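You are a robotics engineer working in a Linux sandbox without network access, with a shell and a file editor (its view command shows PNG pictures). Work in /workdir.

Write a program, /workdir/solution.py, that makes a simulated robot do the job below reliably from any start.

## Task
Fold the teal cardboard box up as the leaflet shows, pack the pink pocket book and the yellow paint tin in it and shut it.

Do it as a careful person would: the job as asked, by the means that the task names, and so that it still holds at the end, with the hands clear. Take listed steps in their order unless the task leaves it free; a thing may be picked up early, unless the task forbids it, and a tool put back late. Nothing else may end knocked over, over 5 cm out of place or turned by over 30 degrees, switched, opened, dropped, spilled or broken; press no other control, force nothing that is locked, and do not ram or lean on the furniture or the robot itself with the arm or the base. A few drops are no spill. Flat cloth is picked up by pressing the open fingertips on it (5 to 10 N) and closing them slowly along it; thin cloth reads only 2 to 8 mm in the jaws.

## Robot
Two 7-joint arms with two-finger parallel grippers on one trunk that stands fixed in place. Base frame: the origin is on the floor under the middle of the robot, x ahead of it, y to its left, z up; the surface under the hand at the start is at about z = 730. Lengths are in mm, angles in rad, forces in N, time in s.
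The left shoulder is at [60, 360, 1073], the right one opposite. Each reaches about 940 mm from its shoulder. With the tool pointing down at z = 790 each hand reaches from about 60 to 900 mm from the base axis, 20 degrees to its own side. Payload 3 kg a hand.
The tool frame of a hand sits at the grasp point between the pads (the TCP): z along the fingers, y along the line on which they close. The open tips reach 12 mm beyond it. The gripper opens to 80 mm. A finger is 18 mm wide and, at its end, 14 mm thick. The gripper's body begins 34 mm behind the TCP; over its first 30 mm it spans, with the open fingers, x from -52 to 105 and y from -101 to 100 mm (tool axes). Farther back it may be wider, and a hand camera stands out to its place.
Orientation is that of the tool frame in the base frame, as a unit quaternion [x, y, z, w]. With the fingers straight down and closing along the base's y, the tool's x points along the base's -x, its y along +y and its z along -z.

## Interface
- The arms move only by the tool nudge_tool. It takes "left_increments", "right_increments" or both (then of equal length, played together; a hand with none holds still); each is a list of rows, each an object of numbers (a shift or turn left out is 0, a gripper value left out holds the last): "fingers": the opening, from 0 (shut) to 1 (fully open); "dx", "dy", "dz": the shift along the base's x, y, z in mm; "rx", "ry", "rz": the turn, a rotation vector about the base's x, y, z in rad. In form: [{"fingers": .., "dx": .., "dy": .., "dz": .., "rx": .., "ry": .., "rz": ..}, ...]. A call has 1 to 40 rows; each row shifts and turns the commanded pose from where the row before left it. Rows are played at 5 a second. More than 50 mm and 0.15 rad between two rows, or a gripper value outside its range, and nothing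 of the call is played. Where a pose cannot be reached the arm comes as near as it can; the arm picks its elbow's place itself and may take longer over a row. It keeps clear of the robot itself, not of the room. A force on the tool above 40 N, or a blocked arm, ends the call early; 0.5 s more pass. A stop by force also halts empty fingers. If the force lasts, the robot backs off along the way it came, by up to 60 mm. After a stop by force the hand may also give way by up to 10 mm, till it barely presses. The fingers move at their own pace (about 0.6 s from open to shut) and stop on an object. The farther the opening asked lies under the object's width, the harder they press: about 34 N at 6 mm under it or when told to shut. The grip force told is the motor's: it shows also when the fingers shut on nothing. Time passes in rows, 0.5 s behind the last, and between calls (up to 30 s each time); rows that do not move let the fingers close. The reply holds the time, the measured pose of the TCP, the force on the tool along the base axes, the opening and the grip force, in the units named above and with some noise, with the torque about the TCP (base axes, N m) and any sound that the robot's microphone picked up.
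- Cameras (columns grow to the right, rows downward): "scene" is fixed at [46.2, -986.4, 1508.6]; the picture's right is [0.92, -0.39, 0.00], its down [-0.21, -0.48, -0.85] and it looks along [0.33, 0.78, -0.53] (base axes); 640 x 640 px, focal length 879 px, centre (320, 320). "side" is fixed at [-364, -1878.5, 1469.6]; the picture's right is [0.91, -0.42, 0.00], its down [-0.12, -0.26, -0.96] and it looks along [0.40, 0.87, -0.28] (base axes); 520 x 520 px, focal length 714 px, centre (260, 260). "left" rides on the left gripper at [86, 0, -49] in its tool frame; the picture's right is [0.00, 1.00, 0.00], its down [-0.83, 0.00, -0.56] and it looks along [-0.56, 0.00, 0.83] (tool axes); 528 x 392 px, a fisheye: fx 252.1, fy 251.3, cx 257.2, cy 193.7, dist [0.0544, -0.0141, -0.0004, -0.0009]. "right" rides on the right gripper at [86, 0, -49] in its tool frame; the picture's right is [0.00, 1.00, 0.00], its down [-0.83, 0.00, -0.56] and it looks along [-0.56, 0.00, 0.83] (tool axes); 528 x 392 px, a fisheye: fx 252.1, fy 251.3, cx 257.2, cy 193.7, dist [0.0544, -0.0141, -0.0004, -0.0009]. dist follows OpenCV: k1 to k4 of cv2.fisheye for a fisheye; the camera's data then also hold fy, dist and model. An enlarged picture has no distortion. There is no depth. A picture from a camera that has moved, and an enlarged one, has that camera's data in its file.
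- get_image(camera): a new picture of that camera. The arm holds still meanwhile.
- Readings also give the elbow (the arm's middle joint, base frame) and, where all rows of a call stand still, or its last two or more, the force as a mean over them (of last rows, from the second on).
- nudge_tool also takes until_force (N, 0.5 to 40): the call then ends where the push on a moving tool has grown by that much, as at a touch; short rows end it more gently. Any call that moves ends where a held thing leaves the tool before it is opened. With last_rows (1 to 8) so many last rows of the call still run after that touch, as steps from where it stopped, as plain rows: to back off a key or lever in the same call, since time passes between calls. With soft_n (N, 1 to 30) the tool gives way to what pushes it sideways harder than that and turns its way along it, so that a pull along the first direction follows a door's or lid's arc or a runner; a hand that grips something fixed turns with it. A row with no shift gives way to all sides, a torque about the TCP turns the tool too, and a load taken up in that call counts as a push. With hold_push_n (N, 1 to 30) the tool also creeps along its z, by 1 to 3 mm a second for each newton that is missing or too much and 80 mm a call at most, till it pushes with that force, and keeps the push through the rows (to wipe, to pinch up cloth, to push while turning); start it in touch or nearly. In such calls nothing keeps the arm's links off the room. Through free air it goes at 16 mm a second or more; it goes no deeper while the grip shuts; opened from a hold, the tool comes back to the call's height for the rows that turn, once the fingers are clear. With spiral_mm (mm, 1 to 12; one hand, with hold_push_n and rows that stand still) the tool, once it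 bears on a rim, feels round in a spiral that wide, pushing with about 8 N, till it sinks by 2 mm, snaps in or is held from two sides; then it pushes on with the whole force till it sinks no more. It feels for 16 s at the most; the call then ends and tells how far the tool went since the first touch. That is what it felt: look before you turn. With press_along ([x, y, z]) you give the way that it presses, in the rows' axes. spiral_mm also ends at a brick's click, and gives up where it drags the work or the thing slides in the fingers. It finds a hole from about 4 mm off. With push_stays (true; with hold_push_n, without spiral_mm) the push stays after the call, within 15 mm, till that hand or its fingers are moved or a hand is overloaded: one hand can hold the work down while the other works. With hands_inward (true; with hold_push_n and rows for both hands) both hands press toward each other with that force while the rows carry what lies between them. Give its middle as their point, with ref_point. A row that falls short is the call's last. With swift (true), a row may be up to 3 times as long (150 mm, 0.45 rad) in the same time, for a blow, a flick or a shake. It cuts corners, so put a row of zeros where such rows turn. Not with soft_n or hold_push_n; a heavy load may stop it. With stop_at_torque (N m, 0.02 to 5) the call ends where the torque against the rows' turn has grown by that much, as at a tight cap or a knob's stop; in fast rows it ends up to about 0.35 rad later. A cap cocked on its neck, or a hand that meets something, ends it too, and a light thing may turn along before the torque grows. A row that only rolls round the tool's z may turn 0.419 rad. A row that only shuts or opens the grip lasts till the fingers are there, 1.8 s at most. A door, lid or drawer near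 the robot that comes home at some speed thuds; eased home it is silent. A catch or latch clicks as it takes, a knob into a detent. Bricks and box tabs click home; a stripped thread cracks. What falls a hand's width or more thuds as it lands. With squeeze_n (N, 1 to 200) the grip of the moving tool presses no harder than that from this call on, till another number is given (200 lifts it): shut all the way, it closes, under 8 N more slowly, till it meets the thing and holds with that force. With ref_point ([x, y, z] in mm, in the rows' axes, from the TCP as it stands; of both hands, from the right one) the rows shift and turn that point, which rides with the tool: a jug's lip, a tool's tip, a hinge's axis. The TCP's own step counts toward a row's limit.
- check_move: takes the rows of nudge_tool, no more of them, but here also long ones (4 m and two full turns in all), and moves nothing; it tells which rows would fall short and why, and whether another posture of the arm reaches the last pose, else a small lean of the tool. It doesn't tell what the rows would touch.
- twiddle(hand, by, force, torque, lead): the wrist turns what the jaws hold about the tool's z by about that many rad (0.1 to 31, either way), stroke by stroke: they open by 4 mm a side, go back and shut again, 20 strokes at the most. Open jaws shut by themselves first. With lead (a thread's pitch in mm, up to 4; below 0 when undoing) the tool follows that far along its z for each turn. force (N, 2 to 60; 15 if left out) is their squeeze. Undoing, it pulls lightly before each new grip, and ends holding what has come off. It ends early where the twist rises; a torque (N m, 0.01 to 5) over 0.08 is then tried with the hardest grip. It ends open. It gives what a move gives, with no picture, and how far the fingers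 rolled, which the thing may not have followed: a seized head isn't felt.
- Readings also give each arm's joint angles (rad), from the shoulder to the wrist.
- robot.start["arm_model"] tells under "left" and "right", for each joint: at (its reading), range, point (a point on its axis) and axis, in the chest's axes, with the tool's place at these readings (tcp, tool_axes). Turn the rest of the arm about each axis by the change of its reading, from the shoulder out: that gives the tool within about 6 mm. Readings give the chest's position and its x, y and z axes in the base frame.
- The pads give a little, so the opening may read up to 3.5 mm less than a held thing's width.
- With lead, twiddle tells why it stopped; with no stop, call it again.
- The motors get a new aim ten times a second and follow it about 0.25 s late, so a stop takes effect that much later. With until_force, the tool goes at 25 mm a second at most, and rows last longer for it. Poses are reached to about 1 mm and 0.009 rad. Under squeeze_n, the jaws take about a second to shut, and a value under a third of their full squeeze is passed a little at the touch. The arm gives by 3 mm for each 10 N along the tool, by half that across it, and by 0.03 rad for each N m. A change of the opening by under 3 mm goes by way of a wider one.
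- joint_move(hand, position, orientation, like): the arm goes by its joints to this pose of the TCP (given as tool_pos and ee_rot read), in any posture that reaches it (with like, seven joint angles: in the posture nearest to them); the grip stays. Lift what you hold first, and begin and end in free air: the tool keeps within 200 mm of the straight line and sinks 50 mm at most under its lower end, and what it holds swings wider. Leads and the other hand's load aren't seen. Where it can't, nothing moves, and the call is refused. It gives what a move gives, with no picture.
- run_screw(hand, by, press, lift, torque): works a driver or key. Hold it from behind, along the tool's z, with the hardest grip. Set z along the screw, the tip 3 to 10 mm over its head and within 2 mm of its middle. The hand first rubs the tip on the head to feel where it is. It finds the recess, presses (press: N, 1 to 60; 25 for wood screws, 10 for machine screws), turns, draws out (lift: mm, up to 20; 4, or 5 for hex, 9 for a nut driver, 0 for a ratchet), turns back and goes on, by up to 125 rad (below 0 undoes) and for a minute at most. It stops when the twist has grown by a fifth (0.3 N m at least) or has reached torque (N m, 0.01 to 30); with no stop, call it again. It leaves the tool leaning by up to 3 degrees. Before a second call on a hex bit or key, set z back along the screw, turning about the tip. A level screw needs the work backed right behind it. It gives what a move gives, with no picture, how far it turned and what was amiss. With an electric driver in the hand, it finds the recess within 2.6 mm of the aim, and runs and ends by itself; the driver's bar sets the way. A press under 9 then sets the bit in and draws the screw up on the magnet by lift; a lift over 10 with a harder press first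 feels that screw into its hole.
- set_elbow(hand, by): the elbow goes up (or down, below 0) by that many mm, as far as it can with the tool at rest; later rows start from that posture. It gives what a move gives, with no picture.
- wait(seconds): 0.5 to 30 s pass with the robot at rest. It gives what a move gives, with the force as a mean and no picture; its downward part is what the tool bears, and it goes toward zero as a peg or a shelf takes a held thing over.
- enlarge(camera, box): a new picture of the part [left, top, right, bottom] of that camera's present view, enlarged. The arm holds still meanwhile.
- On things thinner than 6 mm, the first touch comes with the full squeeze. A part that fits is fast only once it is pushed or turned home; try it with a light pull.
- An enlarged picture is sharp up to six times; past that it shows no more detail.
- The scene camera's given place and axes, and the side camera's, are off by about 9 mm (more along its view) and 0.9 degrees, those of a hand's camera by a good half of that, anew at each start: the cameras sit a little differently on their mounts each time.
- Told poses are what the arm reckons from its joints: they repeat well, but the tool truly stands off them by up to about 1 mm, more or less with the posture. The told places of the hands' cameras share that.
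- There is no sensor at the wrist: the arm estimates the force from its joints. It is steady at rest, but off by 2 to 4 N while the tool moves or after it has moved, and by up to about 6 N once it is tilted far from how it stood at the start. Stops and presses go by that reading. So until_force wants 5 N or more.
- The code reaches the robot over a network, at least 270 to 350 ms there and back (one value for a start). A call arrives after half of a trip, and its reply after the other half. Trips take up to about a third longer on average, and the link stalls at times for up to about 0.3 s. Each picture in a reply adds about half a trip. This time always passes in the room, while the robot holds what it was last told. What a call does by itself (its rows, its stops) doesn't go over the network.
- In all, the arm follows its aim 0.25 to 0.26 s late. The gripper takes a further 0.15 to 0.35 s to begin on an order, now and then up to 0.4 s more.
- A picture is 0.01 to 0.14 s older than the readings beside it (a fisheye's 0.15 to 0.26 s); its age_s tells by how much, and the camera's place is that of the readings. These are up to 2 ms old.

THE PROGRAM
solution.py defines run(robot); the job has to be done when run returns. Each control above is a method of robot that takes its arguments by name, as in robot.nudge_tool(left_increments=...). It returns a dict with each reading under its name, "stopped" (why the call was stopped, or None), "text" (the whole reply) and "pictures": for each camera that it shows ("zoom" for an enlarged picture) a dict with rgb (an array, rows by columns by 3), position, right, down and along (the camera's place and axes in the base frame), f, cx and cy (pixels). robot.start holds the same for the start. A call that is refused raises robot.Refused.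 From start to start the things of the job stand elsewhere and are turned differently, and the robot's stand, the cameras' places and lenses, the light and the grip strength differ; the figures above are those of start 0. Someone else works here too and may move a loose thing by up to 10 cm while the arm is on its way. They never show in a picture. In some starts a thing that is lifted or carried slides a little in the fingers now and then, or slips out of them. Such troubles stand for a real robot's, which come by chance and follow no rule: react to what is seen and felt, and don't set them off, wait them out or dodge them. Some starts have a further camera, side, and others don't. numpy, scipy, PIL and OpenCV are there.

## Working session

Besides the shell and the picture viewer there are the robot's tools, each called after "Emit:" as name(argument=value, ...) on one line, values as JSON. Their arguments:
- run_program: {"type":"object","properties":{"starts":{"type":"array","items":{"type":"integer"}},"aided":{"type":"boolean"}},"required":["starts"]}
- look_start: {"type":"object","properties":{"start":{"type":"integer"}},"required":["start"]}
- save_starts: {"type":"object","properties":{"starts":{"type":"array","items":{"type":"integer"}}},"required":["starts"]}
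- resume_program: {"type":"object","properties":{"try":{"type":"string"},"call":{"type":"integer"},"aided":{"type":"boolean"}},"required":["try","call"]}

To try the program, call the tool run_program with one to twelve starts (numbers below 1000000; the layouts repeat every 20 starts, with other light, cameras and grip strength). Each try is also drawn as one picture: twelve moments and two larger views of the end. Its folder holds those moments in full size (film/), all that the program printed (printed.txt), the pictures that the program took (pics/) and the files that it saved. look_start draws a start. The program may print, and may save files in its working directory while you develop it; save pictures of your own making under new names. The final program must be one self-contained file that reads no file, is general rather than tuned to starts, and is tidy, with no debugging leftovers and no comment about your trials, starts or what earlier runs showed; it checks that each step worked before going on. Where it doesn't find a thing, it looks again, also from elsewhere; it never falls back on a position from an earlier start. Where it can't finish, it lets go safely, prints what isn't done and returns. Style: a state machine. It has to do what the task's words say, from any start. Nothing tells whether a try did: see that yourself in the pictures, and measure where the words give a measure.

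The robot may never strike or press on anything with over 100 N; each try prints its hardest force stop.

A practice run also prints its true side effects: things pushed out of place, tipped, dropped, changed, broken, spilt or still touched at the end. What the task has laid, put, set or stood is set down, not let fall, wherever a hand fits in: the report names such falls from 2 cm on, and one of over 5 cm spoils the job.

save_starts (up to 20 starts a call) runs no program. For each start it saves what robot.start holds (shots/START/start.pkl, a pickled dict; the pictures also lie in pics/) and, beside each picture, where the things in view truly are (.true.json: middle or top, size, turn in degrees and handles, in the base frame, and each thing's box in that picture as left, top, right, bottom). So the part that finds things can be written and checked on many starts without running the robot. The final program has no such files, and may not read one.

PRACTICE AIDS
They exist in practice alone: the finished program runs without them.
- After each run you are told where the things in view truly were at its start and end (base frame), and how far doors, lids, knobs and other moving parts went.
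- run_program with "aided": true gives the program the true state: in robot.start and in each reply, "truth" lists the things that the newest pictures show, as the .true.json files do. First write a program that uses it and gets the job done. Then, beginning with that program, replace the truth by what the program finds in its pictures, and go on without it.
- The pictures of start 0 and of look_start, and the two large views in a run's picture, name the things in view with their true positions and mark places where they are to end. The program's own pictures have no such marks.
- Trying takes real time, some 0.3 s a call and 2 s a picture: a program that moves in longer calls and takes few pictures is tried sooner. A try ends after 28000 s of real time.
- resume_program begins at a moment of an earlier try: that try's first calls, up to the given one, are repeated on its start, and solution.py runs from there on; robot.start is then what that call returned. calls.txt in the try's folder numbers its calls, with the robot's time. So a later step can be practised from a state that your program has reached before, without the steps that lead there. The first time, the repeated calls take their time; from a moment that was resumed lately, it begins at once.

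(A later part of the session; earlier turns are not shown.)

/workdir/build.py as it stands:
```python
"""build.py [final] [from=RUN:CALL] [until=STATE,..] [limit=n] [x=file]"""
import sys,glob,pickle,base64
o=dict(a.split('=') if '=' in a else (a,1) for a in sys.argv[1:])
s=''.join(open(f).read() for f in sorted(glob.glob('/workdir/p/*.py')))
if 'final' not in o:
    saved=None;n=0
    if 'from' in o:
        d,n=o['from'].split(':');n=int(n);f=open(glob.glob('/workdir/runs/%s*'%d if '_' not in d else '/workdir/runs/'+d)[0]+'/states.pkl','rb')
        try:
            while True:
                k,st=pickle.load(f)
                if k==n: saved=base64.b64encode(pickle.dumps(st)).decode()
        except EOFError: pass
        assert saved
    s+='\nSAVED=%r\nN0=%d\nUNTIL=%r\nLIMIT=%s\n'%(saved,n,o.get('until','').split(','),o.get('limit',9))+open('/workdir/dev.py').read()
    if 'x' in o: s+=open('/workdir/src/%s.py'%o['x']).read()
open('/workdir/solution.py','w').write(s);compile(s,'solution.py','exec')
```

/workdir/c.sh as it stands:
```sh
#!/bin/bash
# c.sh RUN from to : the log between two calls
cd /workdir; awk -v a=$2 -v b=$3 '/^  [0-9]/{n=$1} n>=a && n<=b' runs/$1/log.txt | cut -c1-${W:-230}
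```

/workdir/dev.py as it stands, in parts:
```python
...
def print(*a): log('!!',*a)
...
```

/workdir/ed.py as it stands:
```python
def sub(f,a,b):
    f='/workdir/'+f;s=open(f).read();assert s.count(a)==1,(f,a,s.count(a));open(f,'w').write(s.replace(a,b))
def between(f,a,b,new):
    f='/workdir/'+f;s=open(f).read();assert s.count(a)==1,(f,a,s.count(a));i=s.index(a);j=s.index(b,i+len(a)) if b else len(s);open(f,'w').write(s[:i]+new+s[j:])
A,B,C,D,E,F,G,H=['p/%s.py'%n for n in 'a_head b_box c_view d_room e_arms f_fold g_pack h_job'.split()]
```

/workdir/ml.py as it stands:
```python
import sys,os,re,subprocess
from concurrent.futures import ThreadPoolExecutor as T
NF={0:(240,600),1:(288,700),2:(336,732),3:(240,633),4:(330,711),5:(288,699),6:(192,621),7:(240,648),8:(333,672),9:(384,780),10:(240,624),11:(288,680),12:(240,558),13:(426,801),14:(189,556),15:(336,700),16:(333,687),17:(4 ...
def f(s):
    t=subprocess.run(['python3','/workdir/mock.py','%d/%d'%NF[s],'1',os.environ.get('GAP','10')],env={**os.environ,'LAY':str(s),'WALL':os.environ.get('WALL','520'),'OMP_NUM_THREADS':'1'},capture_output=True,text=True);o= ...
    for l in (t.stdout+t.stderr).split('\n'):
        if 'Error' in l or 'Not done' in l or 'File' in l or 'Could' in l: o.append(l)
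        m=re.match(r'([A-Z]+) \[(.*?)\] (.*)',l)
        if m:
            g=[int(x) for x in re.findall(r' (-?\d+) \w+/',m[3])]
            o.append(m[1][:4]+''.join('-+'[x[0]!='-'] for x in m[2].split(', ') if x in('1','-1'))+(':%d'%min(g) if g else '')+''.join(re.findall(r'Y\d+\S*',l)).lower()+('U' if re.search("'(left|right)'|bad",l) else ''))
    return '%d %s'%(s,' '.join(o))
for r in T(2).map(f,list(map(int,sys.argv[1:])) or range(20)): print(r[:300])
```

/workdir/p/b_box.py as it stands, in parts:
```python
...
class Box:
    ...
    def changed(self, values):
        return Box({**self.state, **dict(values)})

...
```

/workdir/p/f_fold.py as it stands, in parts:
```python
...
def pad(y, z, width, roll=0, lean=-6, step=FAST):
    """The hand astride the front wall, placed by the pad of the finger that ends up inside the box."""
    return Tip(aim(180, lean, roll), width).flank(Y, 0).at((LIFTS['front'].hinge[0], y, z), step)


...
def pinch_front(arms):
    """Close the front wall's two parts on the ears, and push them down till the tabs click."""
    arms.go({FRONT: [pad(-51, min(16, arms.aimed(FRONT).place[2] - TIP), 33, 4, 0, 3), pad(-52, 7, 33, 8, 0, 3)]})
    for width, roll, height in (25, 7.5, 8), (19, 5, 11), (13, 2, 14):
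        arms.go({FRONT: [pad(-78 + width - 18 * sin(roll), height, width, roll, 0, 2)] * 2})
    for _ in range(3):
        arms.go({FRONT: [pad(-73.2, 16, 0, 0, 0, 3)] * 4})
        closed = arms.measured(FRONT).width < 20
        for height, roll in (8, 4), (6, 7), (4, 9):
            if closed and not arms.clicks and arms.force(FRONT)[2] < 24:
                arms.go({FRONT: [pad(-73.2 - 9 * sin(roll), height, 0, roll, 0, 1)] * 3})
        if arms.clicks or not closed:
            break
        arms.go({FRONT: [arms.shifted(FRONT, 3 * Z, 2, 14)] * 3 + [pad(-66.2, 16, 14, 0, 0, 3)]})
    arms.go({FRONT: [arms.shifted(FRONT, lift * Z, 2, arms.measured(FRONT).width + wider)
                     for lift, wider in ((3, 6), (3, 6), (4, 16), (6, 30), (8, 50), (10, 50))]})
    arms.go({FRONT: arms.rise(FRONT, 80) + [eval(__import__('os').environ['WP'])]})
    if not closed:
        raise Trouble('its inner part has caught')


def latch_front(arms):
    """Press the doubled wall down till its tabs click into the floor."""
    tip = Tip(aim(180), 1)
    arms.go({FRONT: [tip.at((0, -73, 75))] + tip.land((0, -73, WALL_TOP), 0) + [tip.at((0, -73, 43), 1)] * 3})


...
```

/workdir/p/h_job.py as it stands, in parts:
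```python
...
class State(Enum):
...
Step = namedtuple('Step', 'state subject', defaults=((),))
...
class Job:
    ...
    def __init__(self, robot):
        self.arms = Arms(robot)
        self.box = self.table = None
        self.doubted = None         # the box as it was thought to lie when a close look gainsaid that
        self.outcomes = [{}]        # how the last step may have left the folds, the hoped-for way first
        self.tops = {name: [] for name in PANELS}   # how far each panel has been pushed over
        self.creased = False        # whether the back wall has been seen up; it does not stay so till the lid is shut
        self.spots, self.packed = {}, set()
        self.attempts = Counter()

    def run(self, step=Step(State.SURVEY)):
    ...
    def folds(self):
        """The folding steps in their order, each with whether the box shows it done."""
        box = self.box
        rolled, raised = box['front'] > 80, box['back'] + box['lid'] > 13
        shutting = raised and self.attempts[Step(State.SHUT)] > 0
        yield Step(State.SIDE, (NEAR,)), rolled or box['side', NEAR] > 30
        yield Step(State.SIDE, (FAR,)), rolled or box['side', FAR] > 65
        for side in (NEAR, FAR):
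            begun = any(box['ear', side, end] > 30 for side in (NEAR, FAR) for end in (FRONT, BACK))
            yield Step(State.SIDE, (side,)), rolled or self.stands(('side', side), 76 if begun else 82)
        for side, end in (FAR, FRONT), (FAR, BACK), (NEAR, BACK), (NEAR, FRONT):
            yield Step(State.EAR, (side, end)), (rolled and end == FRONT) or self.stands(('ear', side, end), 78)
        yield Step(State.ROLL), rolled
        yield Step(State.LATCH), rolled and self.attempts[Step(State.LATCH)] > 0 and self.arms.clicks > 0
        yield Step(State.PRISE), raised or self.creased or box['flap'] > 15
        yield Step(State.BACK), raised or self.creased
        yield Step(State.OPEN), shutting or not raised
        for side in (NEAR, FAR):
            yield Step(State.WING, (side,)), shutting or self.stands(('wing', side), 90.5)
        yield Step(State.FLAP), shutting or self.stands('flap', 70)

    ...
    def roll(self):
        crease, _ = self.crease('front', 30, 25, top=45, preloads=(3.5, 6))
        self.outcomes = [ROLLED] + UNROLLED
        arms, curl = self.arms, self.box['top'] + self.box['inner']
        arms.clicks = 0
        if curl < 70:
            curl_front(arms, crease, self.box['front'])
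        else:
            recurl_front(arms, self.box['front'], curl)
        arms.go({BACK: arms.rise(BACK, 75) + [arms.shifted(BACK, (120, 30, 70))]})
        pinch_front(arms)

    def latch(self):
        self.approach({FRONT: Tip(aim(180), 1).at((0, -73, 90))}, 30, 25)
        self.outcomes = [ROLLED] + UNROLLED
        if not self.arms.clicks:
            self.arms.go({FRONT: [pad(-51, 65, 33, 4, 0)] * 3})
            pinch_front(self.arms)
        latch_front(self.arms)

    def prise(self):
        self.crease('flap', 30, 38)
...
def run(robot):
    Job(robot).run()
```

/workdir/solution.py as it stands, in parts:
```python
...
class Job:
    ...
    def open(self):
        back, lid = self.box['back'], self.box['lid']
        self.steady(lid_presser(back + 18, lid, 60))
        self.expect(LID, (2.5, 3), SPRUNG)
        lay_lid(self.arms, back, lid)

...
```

```bash
cd /workdir && python3 - <<'E'
from ed import *
sub(F,"[eval(__import__('os').environ['WP'])]})","[pad(-130, 125, 60, 20, 0)]})")
E
sed -n '/^def pinch_front/,/^def rim_finger/p' p/f_fold.py; for l in 0 14 13 9; do LAY=$l WALL=480 OMP_NUM_THREADS=1 python3 mock.py $(python3 -c "print({0:'240/600',14:'189/556',13:'426/801',9:'336/780'}[$l])") 1 50 2>&1 | grep -E 'ROLL|LATCH|Error|box' | cut -c1-260; done; grep -h 'CARRY' -A14 runs/092_start100/log.txt | cut -c1-150 | head -36
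```

```text
def pinch_front(arms):
    """Close the front wall's two parts on the ears, and push them down till the tabs click."""
    arms.go({FRONT: [pad(-51, min(16, arms.aimed(FRONT).place[2] - TIP), 33, 4, 0, 3), pad(-52, 7, 33, 8, 0, 3)]})
    for width, roll, height in (25, 7.5, 8), (19, 5, 11), (13, 2, 14):
        arms.go({FRONT: [pad(-78 + width - 18 * sin(roll), height, width, roll, 0, 2)] * 2})
    for _ in range(3):
        arms.go({FRONT: [pad(-73.2, 16, 0, 0, 0, 3)] * 4})
        closed = arms.measured(FRONT).width < 20
        for height, roll in (8, 4), (6, 7), (4, 9):
            if closed and not arms.clicks and arms.force(FRONT)[2] < 24:
                arms.go({FRONT: [pad(-73.2 - 9 * sin(roll), height, 0, roll, 0, 1)] * 3})
        if arms.clicks or not closed:
            break
        arms.go({FRONT: [arms.shifted(FRONT, 3 * Z, 2, 14)] * 3 + [pad(-66.2, 16, 14, 0, 0, 3)]})
    arms.go({FRONT: [arms.shifted(FRONT, lift * Z, 2, arms.measured(FRONT).width + wider)
                     for lift, wider in ((3, 6), (3, 6), (4, 16), (6, 30), (8, 50), (10, 50))]})
    arms.go({FRONT: arms.rise(FRONT, 80) + [pad(-130, 125, 60, 20, 0)]})
    if not closed:
        raise Trouble('its inner part has caught')


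def latch_front(arms):
    """Press the doubled wall down till its tabs click into the floor."""
    tip = Tip(aim(180), 1)
    arms.go({FRONT: [tip.at((0, -73, 75))] + tip.land((0, -73, WALL_TOP), 0) + [tip.at((0, -73, 43), 1)] * 3})


def rim_finger(angle, reach, step=FAST, height=0):
ROLL [] c7 25 body/pilot @23/23; c10 37 wrist/bulge @7/7; c11 39 wrist/bulge @2/2; c12 50 wrist/bulge @3/3; c16 47 wrist/bulge @3/5; c17 40 wrist/bulge @3/5; c18 39 wrist/bulge @3/8; c21 47 wrist/bulge @3/5; c22 40 wrist/bulge @3/5; c23 39 wrist/bulge @3/8; c2
The box is folded, packed and shut.
ROLL [] c7 25 pilot/body @23/23; Y0[3,l6,c7]
The box is folded, packed and shut.
ROLL [] c7 25 pilot/body @23/23
The box is folded, packed and shut.
ROLL [] c7 25 body/pilot @23/23; c10 36 wrist/bulge @7/7; c11 37 wrist/bulge @2/2; c12 48 wrist/bulge @3/3; c16 45 wrist/bulge @3/5; c17 38 wrist/bulge @3/5; c18 38 wrist/bulge @3/8; c21 45 wrist/bulge @3/5; c22 38 wrist/bulge @3/5; c23 38 wrist/bulge @3/8; c2
The box is folded, packed and shut.
== 325 t=797 CARRY ['pocket book']
  326 b[385 406 80] e[-0.3 -0.9 1.9] F[1 -1 0] w80 |
  328 b[385 409 22] e[-0.2 -0.1 2. ] F[-1 0 0] w70 |
  329 b[385 409 22] e[-0.2 -0.1 2. ] F[-1 -1 0] w53 |
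  330 b[384 409 84] e[-0.6 -0. 1.7] F[0 -1 -2] w53 |
  331 b[369 68 84] e[-0.7 0.4 1.6] F[-1 1 -2] w53 |
    fit 3 share 0.56 moved 1.2 (0.1s)
  334 b[369 68 25] e[-0.7 0.1 6.1] F[0 0 0] w53 | ## stopped in row 18 (left hand): the force on the tool changed by as much as was asked; the command
  335 b[370 68 80] e[0.5 0.1 -0.2] F[0 1 -2] w60 | y=59
  336 b[371 17 23] e[0.7 0.8 -0.4] F[-1 1 0] w7 |
== 336 t=829 FIND ['pocket book']
  337 b[370 17 80] e[-0. 0.4 -0.3] F[0 1 -2] w7 |
  338 b[441 147 151] e[1. -0.4 0.3] F[-1 -2 -1] w80 |
   spot [370.3  88.7 733. ] in box [  0.8 -32.5   3. ] yaw -0.4 ('err', array([0.3, 0.7]), 0.0, 0)
== 339 t=834 FIND ['paint tin']
--
== 341 t=837 CARRY ['paint tin']
  342 b[510 320 78] e[-0.1 -1.2 0.1] F[-2 0 0] w80 |
  344 b[509 321 21] e[0.1 -0.3 0.5] F[0 0 0] w64 |
  345 b[509 321 20] e[0.1 -0.3 0.3] F[0 0 0] w47 |
  346 b[508 321 82] e[-0.4 0.1 0.1] F[0 0 -3] w47 |
  347 b[370 15 82] e[-0.3 0.6 0.1] F[0 1 -2] w47 |
    fit 3 share 0.58 moved 1.4 (0.1s)
  350 b[370 14 24] e[-0. -0.1 4.5] F[-1 0 1] w47 | ## stopped in row 18 (left hand): the force on the tool changed by as much as was asked; the comman
  351 b[370 15 80] e[0. 0.6 -0.4] F[-2 0 -1] w54 |
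== 351 t=862 FIND ['paint tin']
  352 b[440 74 151] e[0.3 -0.3 0.4] F[-1 0 -1] w80 |
   spot [370.6  13.9 733. ] in box [ 0.4 42.2  3. ] yaw -0.4 ('err', array([ 0.6, -0.1]), 0.0, 0)
== 353 t=865 INSPECT 
  354 b[490 150 170] e[-0.3 -0.3 -0.4] F[-2 -2 -1] w80 |
  355 f[489 -148 170] e[-0.9 0.2 -0.2] F[0 2 1] w80 b[489 150 170] e[-0.6 -0.3 -0.4] F[-1 0 0] w80 |
```

```bash
cd /workdir && python3 - <<'E'
from ed import *
sub(H,"rolled and self.attempts[Step(State.LATCH)] > 0 and self.arms.clicks > 0","rolled and self.latched")
sub(H,"        arms.clicks = 0\n","        arms.clicks, self.latched = 0, False\n")
sub(H,"        latch_front(self.arms)\n","        latch_front(self.arms)\n        self.latched = self.arms.clicks > 0\n")
sub(H,"        self.creased = False ","        self.latched = False        # whether the tabs of the front wall have clicked and been pressed home\n        self.creased = False ")
E
cat > src/lost.py <<'E'
def experiment(job):
    b=job.box;job.box=b.changed({'x':b['x']+50,'y':b['y']-40,'yaw':b['yaw']+10});job.run(Step(State.INSPECT))
E
n=$(grep -m1 ' OPEN' runs/092_start106/log.txt | cut -d' ' -f2); echo $n; python3 build.py from=092_start106:$n until=PLACE limit=3 x=lost
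```

```text
226
```

Emit:
resume_program(try="092_start106", call=226, aided=true)

```text
start 106: the program ran to its end; ended at 593 s after 31 calls; force stops 1, the hardest at 40 N; side effects: none; picture: runs/095_start106/film.png
truly, at the start (base frame, mm): teal cardboard box middle [429.0, -12.0, 731.0], turned 5.0 degrees; pink pocket book middle [390.0, 406.0, 740.0], turned 140.0 degrees; teal cardboard box inside top [429.0, -11.0, 733.0], turned 5.0 degrees; yellow paint tin middle [521.0, 395.0, 739.0], turned -83.0 degrees; teal cardboard box front wall middle [438.0, -113.0, 731.0], turned to -0.0 degrees (shut 90.0, open 0.0); teal cardboard box right side middle [534.0, -3.0, 731.0], turned to -0.0 degrees (shut 90.0, open 0.0); teal cardboard box right front ear middle [543.0, -105.0, 731.0], turned to -0.0 degrees (shut 90.0, open 0.0); teal cardboard box wall top middle [440.0, -140.0, 731.0], turned to -0.0 degrees (shut 90.0, open 0.0); teal cardboard box lid flap middle [404.0, 274.0, 731.0], turned to 0.0 degrees (shut 90.0, open 0.0); teal cardboard box inner wall middle [443.0, -167.0, 731.0], turned to 0.0 degrees (shut 90.0, open 0.0); teal cardboard box back wall middle [420.0, 88.0, 731.0], turned to -0.0 degrees (shut 90.0, open 0.0); teal cardboard box right back ear middle [525.0, 97.0, 731.0], turned to 0.0 degrees (shut 90.0, open 0.0); teal cardboard box left side middle [324.0, -22.0, 731.0], turned to -0.0 degrees (shut 90.0, open 0.0); teal cardboard box left front ear middle [333.0, -124.0, 731.0], turned to -0.0 degrees (shut 90.0, open 0.0); teal cardboard box lid middle [412.0, 183.0, 731.0], turned to 0.0 degrees (shut 90.0, open 0.0); teal cardboard box right lid wing middle [506.0, 195.0, 731.0],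 turned to 0.0 degrees (shut 90.0, open 0.0)
truly, at the end (base frame, mm): teal cardboard box middle [357.0, -53.0, 731.0], turned 0.0 degrees; pink pocket book middle [390.0, 406.0, 740.0], turned 140.0 degrees; teal cardboard box inside top [357.0, -51.0, 733.0], turned 0.0 degrees; yellow paint tin middle [521.0, 395.0, 739.0], turned -83.0 degrees; teal cardboard box right front ear middle [410.0, -126.0, 756.0], turned to 89.6 degrees (shut 90.0, open 0.0); teal cardboard box right lid wing middle [454.0, 146.0, 737.0], turned to 0.3 degrees (shut 90.0, open 0.0); teal cardboard box wall top middle [357.0, -126.0, 780.0], turned to 89.1 degrees (shut 90.0, open 0.0); teal cardboard box right side middle [439.0, -53.0, 756.0], turned to 89.2 degrees (shut 90.0, open 0.0); teal cardboard box front wall middle [357.0, -130.0, 756.0], turned to 89.4 degrees (shut 90.0, open 0.0); teal cardboard box inner wall middle [357.0, -122.0, 756.0], turned to 90.1 degrees (shut 90.0, open 0.0); teal cardboard box right back ear middle [413.0, 23.0, 756.0], turned to 85.1 degrees (shut 90.0, open 0.0); teal cardboard box lid middle [358.0, 144.0, 736.0], turned to 0.6 degrees (shut 90.0, open 0.0); teal cardboard box lid flap middle [359.0, 233.0, 747.0], turned to 20.2 degrees (shut 90.0, open 0.0); box leaflet middle [724.0, 101.0, 863.0], turned -90.0 degrees; teal cardboard box left front ear middle [304.0, -126.0, 756.0], turned to 89.6 degrees (shut 90.0, open 0.0); teal cardboard box back wall middle [358.0, 48.0, 732.0], turned to 1.9 degrees (shut 90.0, open 0.0)
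truly, parts that move: teal cardboard box front wall turns from 90 (shut) to 0 (open) degrees: -0 at the start, -0 to 90.5 on the way, 89.4 at the end; teal cardboard box right side turns from 90 (shut) to 0 (open) degrees: -0 at the start, -0 to 144.5 on the way, 89.2 at the end; teal cardboard box right front ear turns from 90 (shut) to 0 (open) degrees: -0 at the start, -18.4 to 90.6 on the way, 89.6 at the end; teal cardboard box wall top turns from 90 (shut) to 0 (open) degrees: -0 at the start, -0 to 98.2 on the way, 89.1 at the end; teal cardboard box lid flap turns from 90 (shut) to 0 (open) degrees: 0 at the start, 0 to 46.8 on the way, 20.2 at the end; teal cardboard box inner wall turns from 90 (shut) to 0 (open) degrees: 0 at the start, 0 to 108.9 on the way, 90.1 at the end; teal cardboard box back wall turns from 90 (shut) to 0 (open) degrees: -0 at the start, -0.4 to 90.5 on the way, 1.9 at the end; teal cardboard box right back ear turns from 90 (shut) to 0 (open) degrees: 0 at the start, -18.7 to 90 on the way, 85.1 at the end
```

```bash
cd /workdir && W=200 ./c.sh 095_start106 173 320
```

```text
  227 f[490 -150 205] e[0.3 0.1 -0. ] F[-2 -1 2] w80 b[490 150 206] e[-0.4 0. 0.2] F[-2 -1 -1] w80 | x=357 y=-53 fr=89 to=87 in=92 ba=41 li=3.9 fl=21 eNf=90 sF=89 eFf=90 eFb=85
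    fit 3 share 0.03 moved 22.9 (0.3s)
    fit 8 share 0.03 moved 5.5 (0.1s)
!! Could not see how far the box is folded: it is not where it was. Looking again.
== 229 t=527 SURVEY 
  230 f[421 -190 349] e[0.6 0.2 -0.7] F[-1 0 2] w80 b[420 190 350] e[-0.1 0.1 -0.4] F[-2 0 -2] w80 |
    fit 3 share 0.74 moved 3.6 (0.2s)
    fit 3 share 0.74 moved 3.6 (0.2s)
   seen fr=89.5 to=88.0 in=91.0 ba=41.7 li=3.2 fl=20.6 sN=89.0 eNf=89.5 eNb=86.8 sF=89.0 eFf=89.5 eFb=87.0(+1.9) x=358.1(+1.1) y=-51.5(+1.2) ya=0.1 elb 309.0 -313.0
   table [ 189.  627. -309.  540.] goal [357. -27. 730.] [(array([388.4, 407. ]), 141, True), (array([521.6, 398.3]), 97, True)]
== 232 t=532 INSPECT 
  233 f[491 -149 205] e[0.8 0.6 -0.4] F[-1 0 1] w80 b[490 150 206] e[0.2 0.1 0.1] F[-3 1 -1] w80 |
    fit 3 share 0.65 moved 1.2 (0.2s)
    fit 8 share 0.65 moved 0.3 (0.1s)
   seen fr=89.5 to=88.0 in=91.0 ba=41.8 li=3.2 fl=20.2 sN=89.0 eNf=89.5 eNb=86.9 sF=89.0 eFf=89.5 eFb=87.0(+1.9) x=357.1 y=-50.7(+2.0) ya=0.0 elb 324.0 -324.0
== 235 t=538 LATCH 
  236 JM right [-0. 0. 0.5 2.4 -0. 0.7 -1.1] dq 0.25 t540 |
  237 f[0 -73 102] e[0.1 -0.2 0. ] F[-1 -2 1] w0 | sN=89 eNb=87
    fit 3 share 0.47 moved 2.8 (0.1s)
  240 f[1 -72 63] e[1. 1.3 7.8] F[-4 -1 23] w0 | fr=90 to=89 in=90
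== 240 t=549 INSPECT 
  241 f[358 -124 80] e[0.6 -0.2 -0.1] F[-1 0 1] w0 | fr=89
  242 f[491 -150 207] e[1.2 0.1 1.2] F[-3 0 1] w80 b[490 150 205] e[-0.4 0. -0.2] F[-2 1 0] w80 |
    fit 3 share 0.59 moved 1.2 (0.2s)
    fit 8 share 0.64 moved 1.1 (0.1s)
   seen fr=89.5 to=88.0 in=91.0 ba=41.6 li=3.1 fl=20.0 sN=89.0 eNf=89.5 eNb=86.9 sF=89.0 eFf=89.5 eFb=87.0(+1.8) x=357.1 y=-50.6(+2.1) ya=-0.0 elb 324.0 -324.0
== 244 t=554 OPEN 
  245 JM right [-0.1 0. 0.5 2.5 -0. 0.7 -1.1] dq 0.27 t559 |
  246 JM left [-0. 0. 0.5 2.5 -0. 0.7 -1.1] dq 0.26 t560 |
  247 f[96 -84 97] e[0.5 0.2 0.5] F[0 -2 1] w80 b[0 162 231] e[0.4 -0.3 -0. ] F[-1 1 -1] w50 |
    fit 3 share 0.62 moved 0.6 (0.1s)
  250 f[97 -79 62] e[0.7 0.5 5.9] F[-3 0 18] w80 | z=1
  251 f[97 -79 62] e[0.9 0.4 5.9] F[-2 -3 18] w80 b[0 137 22] e[0.2 -0.6 0.2] F[-3 2 -1] w50 | ba=4.9 li=0.8 z=0
  252 f[97 -79 62] e[1. 0.4 5.9] F[-2 -2 18] w80 b[1 137 16] e[0.7 -0.6 4.5] F[-5 2 8] w50 | ba=-0.1
  253 f[97 -79 62] e[1.1 0.4 5.9] F[-2 -2 18] w80 b[1 137 16] e[0.8 -0.7 4.5] F[-5 2 8] w50 |
== 253 t=588 INSPECT 
  254 f[453 -130 80] e[0.4 0.1 0.1] F[-1 0 2] w80 b[358 88 80] e[0.6 0.9 -0.1] F[-2 0 0] w50 | ba=1.9
  255 f[490 -150 210] e[0.3 0. 0.4] F[0 -1 0] w80 b[491 150 210] e[1. 0. -0.1] F[-2 2 -3] w80 |
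    fit 4 share 0.69 moved 9.0 (0.2s)
    fit 8 share 0.70 moved 3.0 (0.1s)
   seen fr=89.5 to=88.0 in=91.0 ba=1.8 li=0.7 fl=21.2 sN=89.0 eNf=89.5 eNb=87.1 sF=89.0 eFf=89.5 eFb=87.0(+1.9) x=357.3 y=-51.6(+1.1) ya=-0.2 elb 324.0 -324.0
== 257 t=592 PLACE [-1, 154]
halted
```

```bash
cd /workdir && python3 build.py final && awk 'length>120{print FILENAME": "FNR}' solution.py; python3 -m pyflakes solution.py 2>&1 | head; python3 - <<'E'
import re,ast
s=open('solution.py').read();t=ast.parse(s);names=set()
for n in ast.walk(t):
    if isinstance(n,(ast.FunctionDef,ast.ClassDef)): names.add(n.name)
    if isinstance(n,ast.Name) and isinstance(n.ctx,ast.Store): names.add(n.id)
    if isinstance(n,ast.Attribute) and isinstance(n.ctx,ast.Store): names.add(n.attr)
    if isinstance(n,ast.arg): names.add(n.arg)
print('once:',[n for n in names if len(re.findall(r'\b%s\b'%re.escape(n),s))<2])
E
grep -nE 'truth|pickle|open\(|environ|eval|print\(' solution.py; wc -l solution.py; md5sum solution.py; cp solution.py bak/solution096.py; rm -rf bak/p096; cp -r p bak/p096; timeout 550 python3 ml.py 0 3 7 12 14 17 | cut -c1-200
```

```text
python3.13: No module named pyflakes
once: ['__getitem__', 'inspect', 'latch', 'survey']
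442:def footprint(item, spot, margin=0):
963:    points = box.from_base(footprint(item, spot))[:, :2]
982:    x, y, _ = box.from_base(footprint(item, spot)).T
1010:    covered = footprint(item, spot)
1101:                print(f'Could not {describe(step)}: {trouble}. Looking again.')
1103:        print('The box is folded, packed and shut.')
1109:        print('Not done:', '; '.join(dict.fromkeys(map(describe, steps))) + '.')
1380:    def open(self):
1410:        return footprint(other, self.spots[other]) if self.spots[other] else np.empty((0, 3))
1457:            spot = before if gap(spot.place[None], footprint(item, before, -12)) < 8 else None
1521 solution.py
665465b33f8ddb940cf7dd5460c8413f  solution.py
0 
3 
7 
12 
14 EAR--:10 ROLLy0[3,l6,c7]
17 
```

Emit:
run_program(starts=[2001,2002,2004,2005,2007,2008,2009,2011,2016,2017])

```text
start 2001: the program ran to its end; ended at 921 s after 371 calls; force stops 0; side effects: none; picture: runs/096_start2001/film.png
truly, at the start (base frame, mm): teal cardboard box middle [443.0, -55.0, 731.0], turned 10.0 degrees; pink pocket book middle [558.0, 314.0, 740.0], turned -97.0 degrees; teal cardboard box inside top [443.0, -53.0, 733.0], turned 10.0 degrees; yellow paint tin middle [429.0, 437.0, 739.0], turned -118.0 degrees; teal cardboard box right side middle [547.0, -36.0, 731.0], turned to -0.0 degrees (shut 90.0, open 0.0); box leaflet middle [827.0, 147.0, 863.0], turned -101.0 degrees; teal cardboard box right back ear middle [529.0, 63.0, 731.0], turned to 0.0 degrees (shut 90.0, open 0.0); teal cardboard box right front ear middle [565.0, -137.0, 731.0], turned to -0.0 degrees (shut 90.0, open 0.0); teal cardboard box right lid wing middle [502.0, 158.0, 731.0], turned to 0.0 degrees (shut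 90.0, open 0.0); teal cardboard box back wall middle [425.0, 45.0, 731.0], turned to -0.0 degrees (shut 90.0, open 0.0); teal cardboard box front wall middle [461.0, -154.0, 731.0], turned to -0.0 degrees (shut 90.0, open 0.0); teal cardboard box wall top middle [466.0, -181.0, 731.0], turned to -0.0 degrees (shut 90.0, open 0.0); teal cardboard box inner wall middle [470.0, -207.0, 731.0], turned to 0.0 degrees (shut 90.0, open 0.0); teal cardboard box lid flap middle [393.0, 228.0, 731.0], turned to 0.0 degrees (shut 90.0, open 0.0); teal cardboard box lid middle [409.0, 139.0, 731.0], turned to 0.0 degrees (shut 90.0, open 0.0); brown sample album middle [679.0, -412.0, 1096.0], turned -90.0 degrees
truly, at the end (base frame, mm): teal cardboard box middle [459.0, -56.0, 731.0], turned -1.0 degrees; pink pocket book middle [464.0, -84.0, 743.0], turned 180.0 degrees; teal cardboard box inside top [459.0, -54.0, 733.0], turned -1.0 degrees; yellow paint tin middle [464.0, -11.0, 742.0], turned 179.0 degrees; teal cardboard box wall top middle [459.0, -129.0, 780.0], turned to 85.7 degrees (shut 90.0, open 0.0); teal cardboard box right front ear middle [511.0, -130.0, 756.0], turned to 89.6 degrees (shut 90.0, open 0.0); teal cardboard box front wall middle [458.0, -133.0, 756.0], turned to 89.4 degrees (shut 90.0, open 0.0); teal cardboard box inner wall middle [459.0, -125.0, 756.0], turned to 93.4 degrees (shut 90.0, open 0.0); teal cardboard box lid flap middle [459.0, -121.0, 756.0], turned to 85.8 degrees (shut 90.0, open 0.0); teal cardboard box lid middle [459.0, -49.0, 778.0], turned to 93.9 degrees (shut 90.0, open 0.0); teal cardboard box left front ear middle [406.0, -129.0, 756.0], turned to 89.6 degrees (shut 90.0, open 0.0); teal cardboard box right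 lid wing middle [535.0, -52.0, 759.0], turned to 93.9 degrees (shut 90.0, open 0.0); teal cardboard box right side middle [541.0, -57.0, 756.0], turned to 89.5 degrees (shut 90.0, open 0.0); teal cardboard box back wall middle [460.0, 22.0, 756.0], turned to 87.6 degrees (shut 90.0, open 0.0); teal cardboard box right back ear middle [515.0, 17.0, 756.0], turned to 89.4 degrees (shut 90.0, open 0.0); teal cardboard box left lid wing middle [383.0, -51.0, 759.0], turned to 91.9 degrees (shut 90.0, open 0.0)
truly, parts that move: teal cardboard box right side turns from 90 (shut) to 0 (open) degrees: -0 at the start, -0 to 144.1 on the way, 89.5 at the end; teal cardboard box right back ear turns from 90 (shut) to 0 (open) degrees: 0 at the start, -17.8 to 90.1 on the way, 89.4 at the end; teal cardboard box right front ear turns from 90 (shut) to 0 (open) degrees: -0 at the start, -17.4 to 90.6 on the way, 89.6 at the end; teal cardboard box right lid wing turns from 90 (shut) to 0 (open) degrees: 0 at the start, 0 to 159.3 on the way, 93.9 at the end; teal cardboard box back wall turns from 90 (shut) to 0 (open) degrees: -0 at the start, -0.4 to 90.6 on the way, 87.6 at the end; teal cardboard box front wall turns from 90 (shut) to 0 (open) degrees: -0 at the start, -0 to 90.5 on the way, 89.4 at the end; teal cardboard box wall top turns from 90 (shut) to 0 (open) degrees: -0 at the start, -0 to 98.1 on the way, 85.7 at the end; teal cardboard box inner wall turns from 90 (shut) to 0 (open) degrees: 0 at the start, -0.9 to 111.3 on the way, 93.4 at the end
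The box is folded, packed and shut.

start 2002: the program ran to its end; ended at 979 s after 381 calls; force stops 0; side effects: none; picture: runs/096_start2002/film.png
truly, at the start (base frame, mm): teal cardboard box middle [547.0, 41.0, 731.0], turned 148.0 degrees; pink pocket book middle [461.0, 437.0, 740.0], turned 124.0 degrees; teal cardboard box inside top [546.0, 39.0, 733.0], turned 148.0 degrees; yellow paint tin middle [500.0, 274.0, 739.0], turned 35.0 degrees; teal cardboard box left side middle [636.0, -16.0, 731.0], turned to -0.0 degrees (shut 90.0, open 0.0); box leaflet middle [841.0, 47.0, 863.0], turned -94.0 degrees; teal cardboard box left back ear middle [582.0, -101.0, 731.0], turned to 0.0 degrees (shut 90.0, open 0.0); teal cardboard box left front ear middle [691.0, 70.0, 731.0], turned to -0.0 degrees (shut 90.0, open 0.0); teal cardboard box back wall middle [493.0, -44.0, 731.0], turned to -0.0 degrees (shut 90.0, open 0.0); teal cardboard box front wall middle [601.0, 126.0, 731.0], turned to -0.0 degrees (shut 90.0, open 0.0); teal cardboard box left lid wing middle [521.0, -179.0, 731.0], turned to 0.0 degrees (shut 90.0, open 0.0); teal cardboard box wall top middle [616.0, 149.0, 731.0], turned to -0.0 degrees (shut 90.0, open 0.0); teal cardboard box lid middle [442.0, -125.0, 731.0], turned to 0.0 degrees (shut 90.0, open 0.0); teal cardboard box inner wall middle [631.0, 171.0, 731.0], turned to 0.0 degrees (shut 90.0, open 0.0); teal cardboard box right side middle [458.0, 97.0, 731.0], turned to 0.0 degrees (shut 90.0, open 0.0); teal cardboard box right back ear middle [404.0, 13.0, 731.0], turned to 0.0 degrees (shut 90.0, open 0.0)
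truly, at the end (base frame, mm): teal cardboard box middle [489.0, 55.0, 731.0], turned -180.0 degrees; pink pocket book middle [490.0, 84.0, 743.0], turned -180.0 degrees; teal cardboard box inside top [489.0, 54.0, 733.0], turned -180.0 degrees; yellow paint tin middle [490.0, 10.0, 742.0], turned 1.0 degrees; teal cardboard box wall top middle [489.0, 129.0, 780.0], turned to 85.6 degrees (shut 90.0, open 0.0); teal cardboard box front wall middle [489.0, 132.0, 756.0], turned to 89.4 degrees (shut 90.0, open 0.0); teal cardboard box inner wall middle [489.0, 125.0, 756.0], turned to 93.6 degrees (shut 90.0, open 0.0); teal cardboard box lid flap middle [489.0, 121.0, 753.0], turned to 87.5 degrees (shut 90.0, open 0.0); teal cardboard box lid middle [489.0, 50.0, 776.0], turned to 92.7 degrees (shut 90.0, open 0.0); teal cardboard box left front ear middle [541.0, 129.0, 756.0], turned to 89.6 degrees (shut 90.0, open 0.0); teal cardboard box right front ear middle [436.0, 128.0, 756.0], turned to 89.6 degrees (shut 90.0, open 0.0); teal cardboard box left lid wing middle [565.0, 53.0, 758.0], turned to 93.3 degrees (shut 90.0, open 0.0); teal cardboard box right lid wing middle [413.0, 52.0, 758.0], turned to 92.1 degrees (shut 90.0, open 0.0); teal cardboard box left side middle [571.0, 56.0, 756.0], turned to 89.5 degrees (shut 90.0, open 0.0); teal cardboard box right side middle [408.0, 55.0, 756.0], turned to 89.5 degrees (shut 90.0, open 0.0); teal cardboard box back wall middle [490.0, -21.0, 756.0], turned to 90.0 degrees (shut 90.0, open 0.0)
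truly, parts that move: teal cardboard box left side turns from 90 (shut) to 0 (open) degrees: -0 at the start, -0 to 144 on the way, 89.5 at the end; teal cardboard box left back ear turns from 90 (shut) to 0 (open) degrees: 0 at the start, -17.5 to 90 on the way, 89.6 at the end; teal cardboard box left front ear turns from 90 (shut) to 0 (open) degrees: -0 at the start, -17.1 to 90.6 on the way, 89.6 at the end; teal cardboard box back wall turns from 90 (shut) to 0 (open) degrees: -0 at the start, -0.2 to 90.5 on the way, 90 at the end; teal cardboard box front wall turns from 90 (shut) to 0 (open) degrees: -0 at the start, -0 to 90.5 on the way, 89.4 at the end; teal cardboard box left lid wing turns from 90 (shut) to 0 (open) degrees: 0 at the start, 0 to 158.1 on the way, 93.3 at the end; teal cardboard box wall top turns from 90 (shut) to 0 (open) degrees: -0 at the start, -0 to 98 on the way, 85.6 at the end; teal cardboard box lid turns from 90 (shut) to 0 (open) degrees: 0 at the start, -0.1 to 92.7 on the way, 92.7 at the end
The box is folded, packed and shut.

start 2004: the program ran to its end; ended at 944 s after 373 calls; force stops 1, the hardest at 40 N; side effects: none; picture: runs/096_start2004/film.png
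truly, at the start (base frame, mm): teal cardboard box middle [544.0, -14.0, 731.0], turned 39.0 degrees; pink pocket book middle [524.0, 367.0, 740.0], turned -94.0 degrees; teal cardboard box inside top [543.0, -12.0, 733.0], turned 39.0 degrees; yellow paint tin middle [712.0, 424.0, 739.0], turned 138.0 degrees; teal cardboard box right lid wing middle [491.0, 201.0, 731.0], turned to 0.0 degrees (shut 90.0, open 0.0); teal cardboard box left side middle [462.0, -81.0, 731.0], turned to 0.0 degrees (shut 90.0, open 0.0); teal cardboard box left back ear middle [399.0, -3.0, 731.0], turned to 0.0 degrees (shut 90.0, open 0.0); teal cardboard box back wall middle [480.0, 64.0, 731.0], turned to -0.0 degrees (shut 90.0, open 0.0); teal cardboard box left front ear middle [527.0, -160.0, 731.0], turned to -0.0 degrees (shut 90.0, open 0.0); teal cardboard box right back ear middle [561.0, 131.0, 731.0], turned to 0.0 degrees (shut 90.0, open 0.0); teal cardboard box lid flap middle [361.0, 208.0, 731.0], turned to 0.0 degrees (shut 90.0, open 0.0); teal cardboard box front wall middle [608.0, -91.0, 731.0], turned to -0.0 degrees (shut 90.0, open 0.0); teal cardboard box lid middle [419.0, 138.0, 731.0], turned to -0.0 degrees (shut 90.0, open 0.0); teal cardboard box wall top middle [625.0, -113.0, 731.0], turned to -0.0 degrees (shut 90.0, open 0.0); teal cardboard box right side middle [625.0, 54.0, 731.0], turned to -0.0 degrees (shut 90.0, open 0.0); teal cardboard box inner wall middle [642.0, -133.0, 731.0], turned to 0.0 degrees (shut 90.0, open 0.0)
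truly, at the end (base frame, mm): teal cardboard box middle [488.0, -53.0, 731.0], turned -1.0 degrees; pink pocket book middle [491.0, -82.0, 743.0], turned 179.0 degrees; teal cardboard box inside top [488.0, -51.0, 733.0], turned -1.0 degrees; yellow paint tin middle [491.0, -9.0, 742.0], turned 179.0 degrees; teal cardboard box wall top middle [487.0, -127.0, 780.0], turned to 86.7 degrees (shut 90.0, open 0.0); teal cardboard box front wall middle [487.0, -130.0, 756.0], turned to 89.4 degrees (shut 90.0, open 0.0); teal cardboard box inner wall middle [487.0, -123.0, 756.0], turned to 92.5 degrees (shut 90.0, open 0.0); teal cardboard box lid flap middle [487.0, -119.0, 755.0], turned to 86.5 degrees (shut 90.0, open 0.0); teal cardboard box right front ear middle [540.0, -127.0, 756.0], turned to 89.6 degrees (shut 90.0, open 0.0); teal cardboard box lid middle [488.0, -47.0, 777.0], turned to 93.4 degrees (shut 90.0, open 0.0); teal cardboard box left front ear middle [435.0, -126.0, 756.0], turned to 89.6 degrees (shut 90.0, open 0.0); teal cardboard box right lid wing middle [564.0, -51.0, 759.0], turned to 93.5 degrees (shut 90.0, open 0.0); teal cardboard box left lid wing middle [412.0, -48.0, 759.0], turned to 91.7 degrees (shut 90.0, open 0.0); teal cardboard box right side middle [570.0, -54.0, 756.0], turned to 89.5 degrees (shut 90.0, open 0.0); teal cardboard box back wall middle [490.0, 24.0, 756.0], turned to 88.6 degrees (shut 90.0, open 0.0); teal cardboard box left side middle [407.0, -52.0, 756.0], turned to 89.5 degrees (shut 90.0, open 0.0)
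truly, parts that move: teal cardboard box right lid wing turns from 90 (shut) to 0 (open) degrees: 0 at the start, 0 to 158.5 on the way, 93.5 at the end; teal cardboard box left side turns from 90 (shut) to 0 (open) degrees: 0 at the start, 0 to 142.4 on the way, 89.5 at the end; teal cardboard box left back ear turns from 90 (shut) to 0 (open) degrees: 0 at the start, -13.1 to 90 on the way, 89.5 at the end; teal cardboard box back wall turns from 90 (shut) to 0 (open) degrees: -0 at the start, -0.9 to 90.5 on the way, 88.6 at the end; teal cardboard box left front ear turns from 90 (shut) to 0 (open) degrees: -0 at the start, -12.8 to 90.6 on the way, 89.6 at the end; teal cardboard box right back ear turns from 90 (shut) to 0 (open) degrees: 0 at the start, -18.8 to 90 on the way, 89.5 at the end; teal cardboard box lid flap turns from 90 (shut) to 0 (open) degrees: 0 at the start, 0 to 131.1 on the way, 86.5 at the end; teal cardboard box front wall turns from 90 (shut) to 0 (open) degrees: -0 at the start, -0 to 90.5 on the way, 89.4 at the end
The box is folded, packed and shut.

start 2005: the program ran to its end; ended at 963 s after 382 calls; force stops 0; side effects: none; picture: runs/096_start2005/film.png
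truly, at the start (base frame, mm): teal cardboard box middle [523.0, -18.0, 731.0], turned 24.0 degrees; pink pocket book middle [474.0, 348.0, 740.0], turned -152.0 degrees; teal cardboard box inside top [522.0, -16.0, 733.0], turned 24.0 degrees; yellow paint tin middle [503.0, 467.0, 739.0], turned -58.0 degrees; teal cardboard box left side middle [426.0, -60.0, 731.0], turned to -0.0 degrees (shut 90.0, open 0.0); teal cardboard box left front ear middle [468.0, -154.0, 731.0], turned to -0.0 degrees (shut 90.0, open 0.0); teal cardboard box front wall middle [564.0, -110.0, 731.0], turned to -0.0 degrees (shut 90.0, open 0.0); teal cardboard box wall top middle [575.0, -135.0, 731.0], turned to -0.0 degrees (shut 90.0, open 0.0); teal cardboard box left back ear middle [386.0, 32.0, 731.0], turned to 0.0 degrees (shut 90.0, open 0.0); teal cardboard box back wall middle [483.0, 75.0, 731.0], turned to -0.0 degrees (shut 90.0, open 0.0); teal cardboard box inner wall middle [585.0, -160.0, 731.0], turned to 0.0 degrees (shut 90.0, open 0.0); teal cardboard box right side middle [620.0, 25.0, 731.0], turned to -0.0 degrees (shut 90.0, open 0.0); teal cardboard box right front ear middle [661.0, -69.0, 731.0], turned to -0.0 degrees (shut 90.0, open 0.0); teal cardboard box right back ear middle [579.0, 116.0, 731.0], turned to 0.0 degrees (shut 90.0, open 0.0); teal cardboard box lid middle [444.0, 162.0, 731.0], turned to 0.0 degrees (shut 90.0, open 0.0); teal cardboard box left lid wing middle [356.0, 127.0, 731.0], turned to 0.0 degrees (shut 90.0, open 0.0)
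truly, at the end (base frame, mm): teal cardboard box middle [457.0, -57.0, 731.0], turned -1.0 degrees; pink pocket book middle [456.0, -87.0, 743.0], turned 179.0 degrees; teal cardboard box inside top [457.0, -56.0, 733.0], turned -1.0 degrees; yellow paint tin middle [459.0, -13.0, 742.0], turned -1.0 degrees; teal cardboard box wall top middle [455.0, -131.0, 780.0], turned to 86.8 degrees (shut 90.0, open 0.0); teal cardboard box right front ear middle [508.0, -132.0, 756.0], turned to 89.6 degrees (shut 90.0, open 0.0); teal cardboard box front wall middle [455.0, -134.0, 756.0], turned to 89.4 degrees (shut 90.0, open 0.0); teal cardboard box inner wall middle [455.0, -127.0, 756.0], turned to 92.4 degrees (shut 90.0, open 0.0); teal cardboard box lid flap middle [455.0, -123.0, 757.0], turned to 85.9 degrees (shut 90.0, open 0.0); teal cardboard box lid middle [457.0, -50.0, 778.0], turned to 93.8 degrees (shut 90.0, open 0.0); teal cardboard box left front ear middle [403.0, -130.0, 756.0], turned to 89.6 degrees (shut 90.0, open 0.0); teal cardboard box right lid wing middle [533.0, -55.0, 760.0], turned to 93.3 degrees (shut 90.0, open 0.0); teal cardboard box right side middle [539.0, -59.0, 756.0], turned to 89.5 degrees (shut 90.0, open 0.0); teal cardboard box back wall middle [459.0, 20.0, 756.0], turned to 87.5 degrees (shut 90.0, open 0.0); teal cardboard box right back ear middle [513.0, 15.0, 756.0], turned to 89.4 degrees (shut 90.0, open 0.0); teal cardboard box left lid wing middle [381.0, -51.0, 760.0], turned to 91.7 degrees (shut 90.0, open 0.0)
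truly, parts that move: teal cardboard box left side turns from 90 (shut) to 0 (open) degrees: -0 at the start, -0 to 143.1 on the way, 89.5 at the end; teal cardboard box left front ear turns from 90 (shut) to 0 (open) degrees: -0 at the start, -14.4 to 91.5 on the way, 89.6 at the end; teal cardboard box front wall turns from 90 (shut) to 0 (open) degrees: -0 at the start, -0 to 90.6 on the way, 89.4 at the end; teal cardboard box wall top turns from 90 (shut) to 0 (open) degrees: -0 at the start, -0 to 98.4 on the way, 86.8 at the end; teal cardboard box left back ear turns from 90 (shut) to 0 (open) degrees: 0 at the start, -14.7 to 90.2 on the way, 89.4 at the end; teal cardboard box back wall turns from 90 (shut) to 0 (open) degrees: -0 at the start, -0.1 to 90.5 on the way, 87.5 at the end; teal cardboard box inner wall turns from 90 (shut) to 0 (open) degrees: 0 at the start, 0 to 110.2 on the way, 92.4 at the end; teal cardboard box right side turns from 90 (shut) to 0 (open) degrees: -0 at the start, -0 to 144.2 on the way, 89.5 at the end
The box is folded, packed and shut.

start 2007: the program ran to its end; ended at 875 s after 350 calls; force stops 0; side effects: none; picture: runs/096_start2007/film.png
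truly, at the start (base frame, mm): teal cardboard box middle [417.0, -25.0, 731.0], turned -1.0 degrees; pink pocket book middle [344.0, 416.0, 740.0], turned -120.0 degrees; teal cardboard box inside top [417.0, -23.0, 733.0], turned -1.0 degrees; yellow paint tin middle [488.0, 416.0, 739.0], turned 17.0 degrees; box leaflet middle [758.0, 96.0, 863.0], turned -78.0 degrees; teal cardboard box right side middle [523.0, -27.0, 731.0], turned to -0.0 degrees (shut 90.0, open 0.0); teal cardboard box right back ear middle [524.0, 74.0, 731.0], turned to 0.0 degrees (shut 90.0, open 0.0); teal cardboard box lid flap middle [422.0, 262.0, 731.0], turned to 0.0 degrees (shut 90.0, open 0.0); teal cardboard box right front ear middle [521.0, -129.0, 731.0], turned to -0.0 degrees (shut 90.0, open 0.0); teal cardboard box right lid wing middle [516.0, 173.0, 731.0], turned to 0.0 degrees (shut 90.0, open 0.0); teal cardboard box back wall middle [419.0, 76.0, 731.0], turned to -0.0 degrees (shut 90.0, open 0.0); teal cardboard box lid middle [420.0, 171.0, 731.0], turned to 0.0 degrees (shut 90.0, open 0.0); teal cardboard box front wall middle [416.0, -126.0, 731.0], turned to -0.0 degrees (shut 90.0, open 0.0); teal cardboard box wall top middle [415.0, -153.0, 731.0], turned to -0.0 degrees (shut 90.0, open 0.0); teal cardboard box left lid wing middle [325.0, 176.0, 731.0], turned to 0.0 degrees (shut 90.0, open 0.0); teal cardboard box inner wall middle [415.0, -180.0, 731.0], turned to 0.0 degrees (shut 90.0, open 0.0)
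truly, at the end (base frame, mm): teal cardboard box middle [409.0, -56.0, 731.0], turned -1.0 degrees; pink pocket book middle [407.0, -85.0, 743.0], turned 179.0 degrees; teal cardboard box inside top [409.0, -54.0, 733.0], turned -1.0 degrees; yellow paint tin middle [406.0, -11.0, 742.0], turned -1.0 degrees; teal cardboard box wall top middle [408.0, -129.0, 780.0], turned to 88.5 degrees (shut 90.0, open 0.0); teal cardboard box right front ear middle [460.0, -130.0, 756.0], turned to 89.6 degrees (shut 90.0, open 0.0); teal cardboard box front wall middle [408.0, -133.0, 756.0], turned to 89.4 degrees (shut 90.0, open 0.0); teal cardboard box inner wall middle [408.0, -125.0, 756.0], turned to 90.7 degrees (shut 90.0, open 0.0); teal cardboard box lid flap middle [408.0, -121.0, 756.0], turned to 85.7 degrees (shut 90.0, open 0.0); teal cardboard box right lid wing middle [484.0, -52.0, 759.0], turned to 93.6 degrees (shut 90.0, open 0.0); teal cardboard box right side middle [490.0, -57.0, 756.0], turned to 89.5 degrees (shut 90.0, open 0.0); teal cardboard box lid middle [409.0, -49.0, 778.0], turned to 94.0 degrees (shut 90.0, open 0.0); teal cardboard box right back ear middle [464.0, 17.0, 756.0], turned to 89.4 degrees (shut 90.0, open 0.0); teal cardboard box left front ear middle [355.0, -129.0, 756.0], turned to 89.6 degrees (shut 90.0, open 0.0); teal cardboard box back wall middle [409.0, 22.0, 756.0], turned to 87.5 degrees (shut 90.0, open 0.0); teal cardboard box left lid wing middle [332.0, -50.0, 759.0], turned to 91.8 degrees (shut 90.0, open 0.0)
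truly, parts that move: teal cardboard box right side turns from 90 (shut) to 0 (open) degrees: -0 at the start, -0 to 144.6 on the way, 89.5 at the end; teal cardboard box right back ear turns from 90 (shut) to 0 (open) degrees: 0 at the start, -19.1 to 90.1 on the way, 89.4 at the end; teal cardboard box lid flap turns from 90 (shut) to 0 (open) degrees: 0 at the start, 0 to 132.3 on the way, 85.7 at the end; teal cardboard box right front ear turns from 90 (shut) to 0 (open) degrees: -0 at the start, -18.7 to 92.2 on the way, 89.6 at the end; teal cardboard box right lid wing turns from 90 (shut) to 0 (open) degrees: 0 at the start, 0 to 158.7 on the way, 93.6 at the end; teal cardboard box back wall turns from 90 (shut) to 0 (open) degrees: -0 at the start, -0.2 to 90.6 on the way, 87.5 at the end; teal cardboard box lid turns from 90 (shut) to 0 (open) degrees: 0 at the start, -0.1 to 94 on the way, 94 at the end; teal cardboard box front wall turns from 90 (shut) to 0 (open) degrees: -0 at the start, -0 to 90.5 on the way, 89.4 at the end
The box is folded, packed and shut.

start 2008: the program ran to its end; ended at 985 s after 388 calls; force stops 0; side effects: none; picture: runs/096_start2008/film.png
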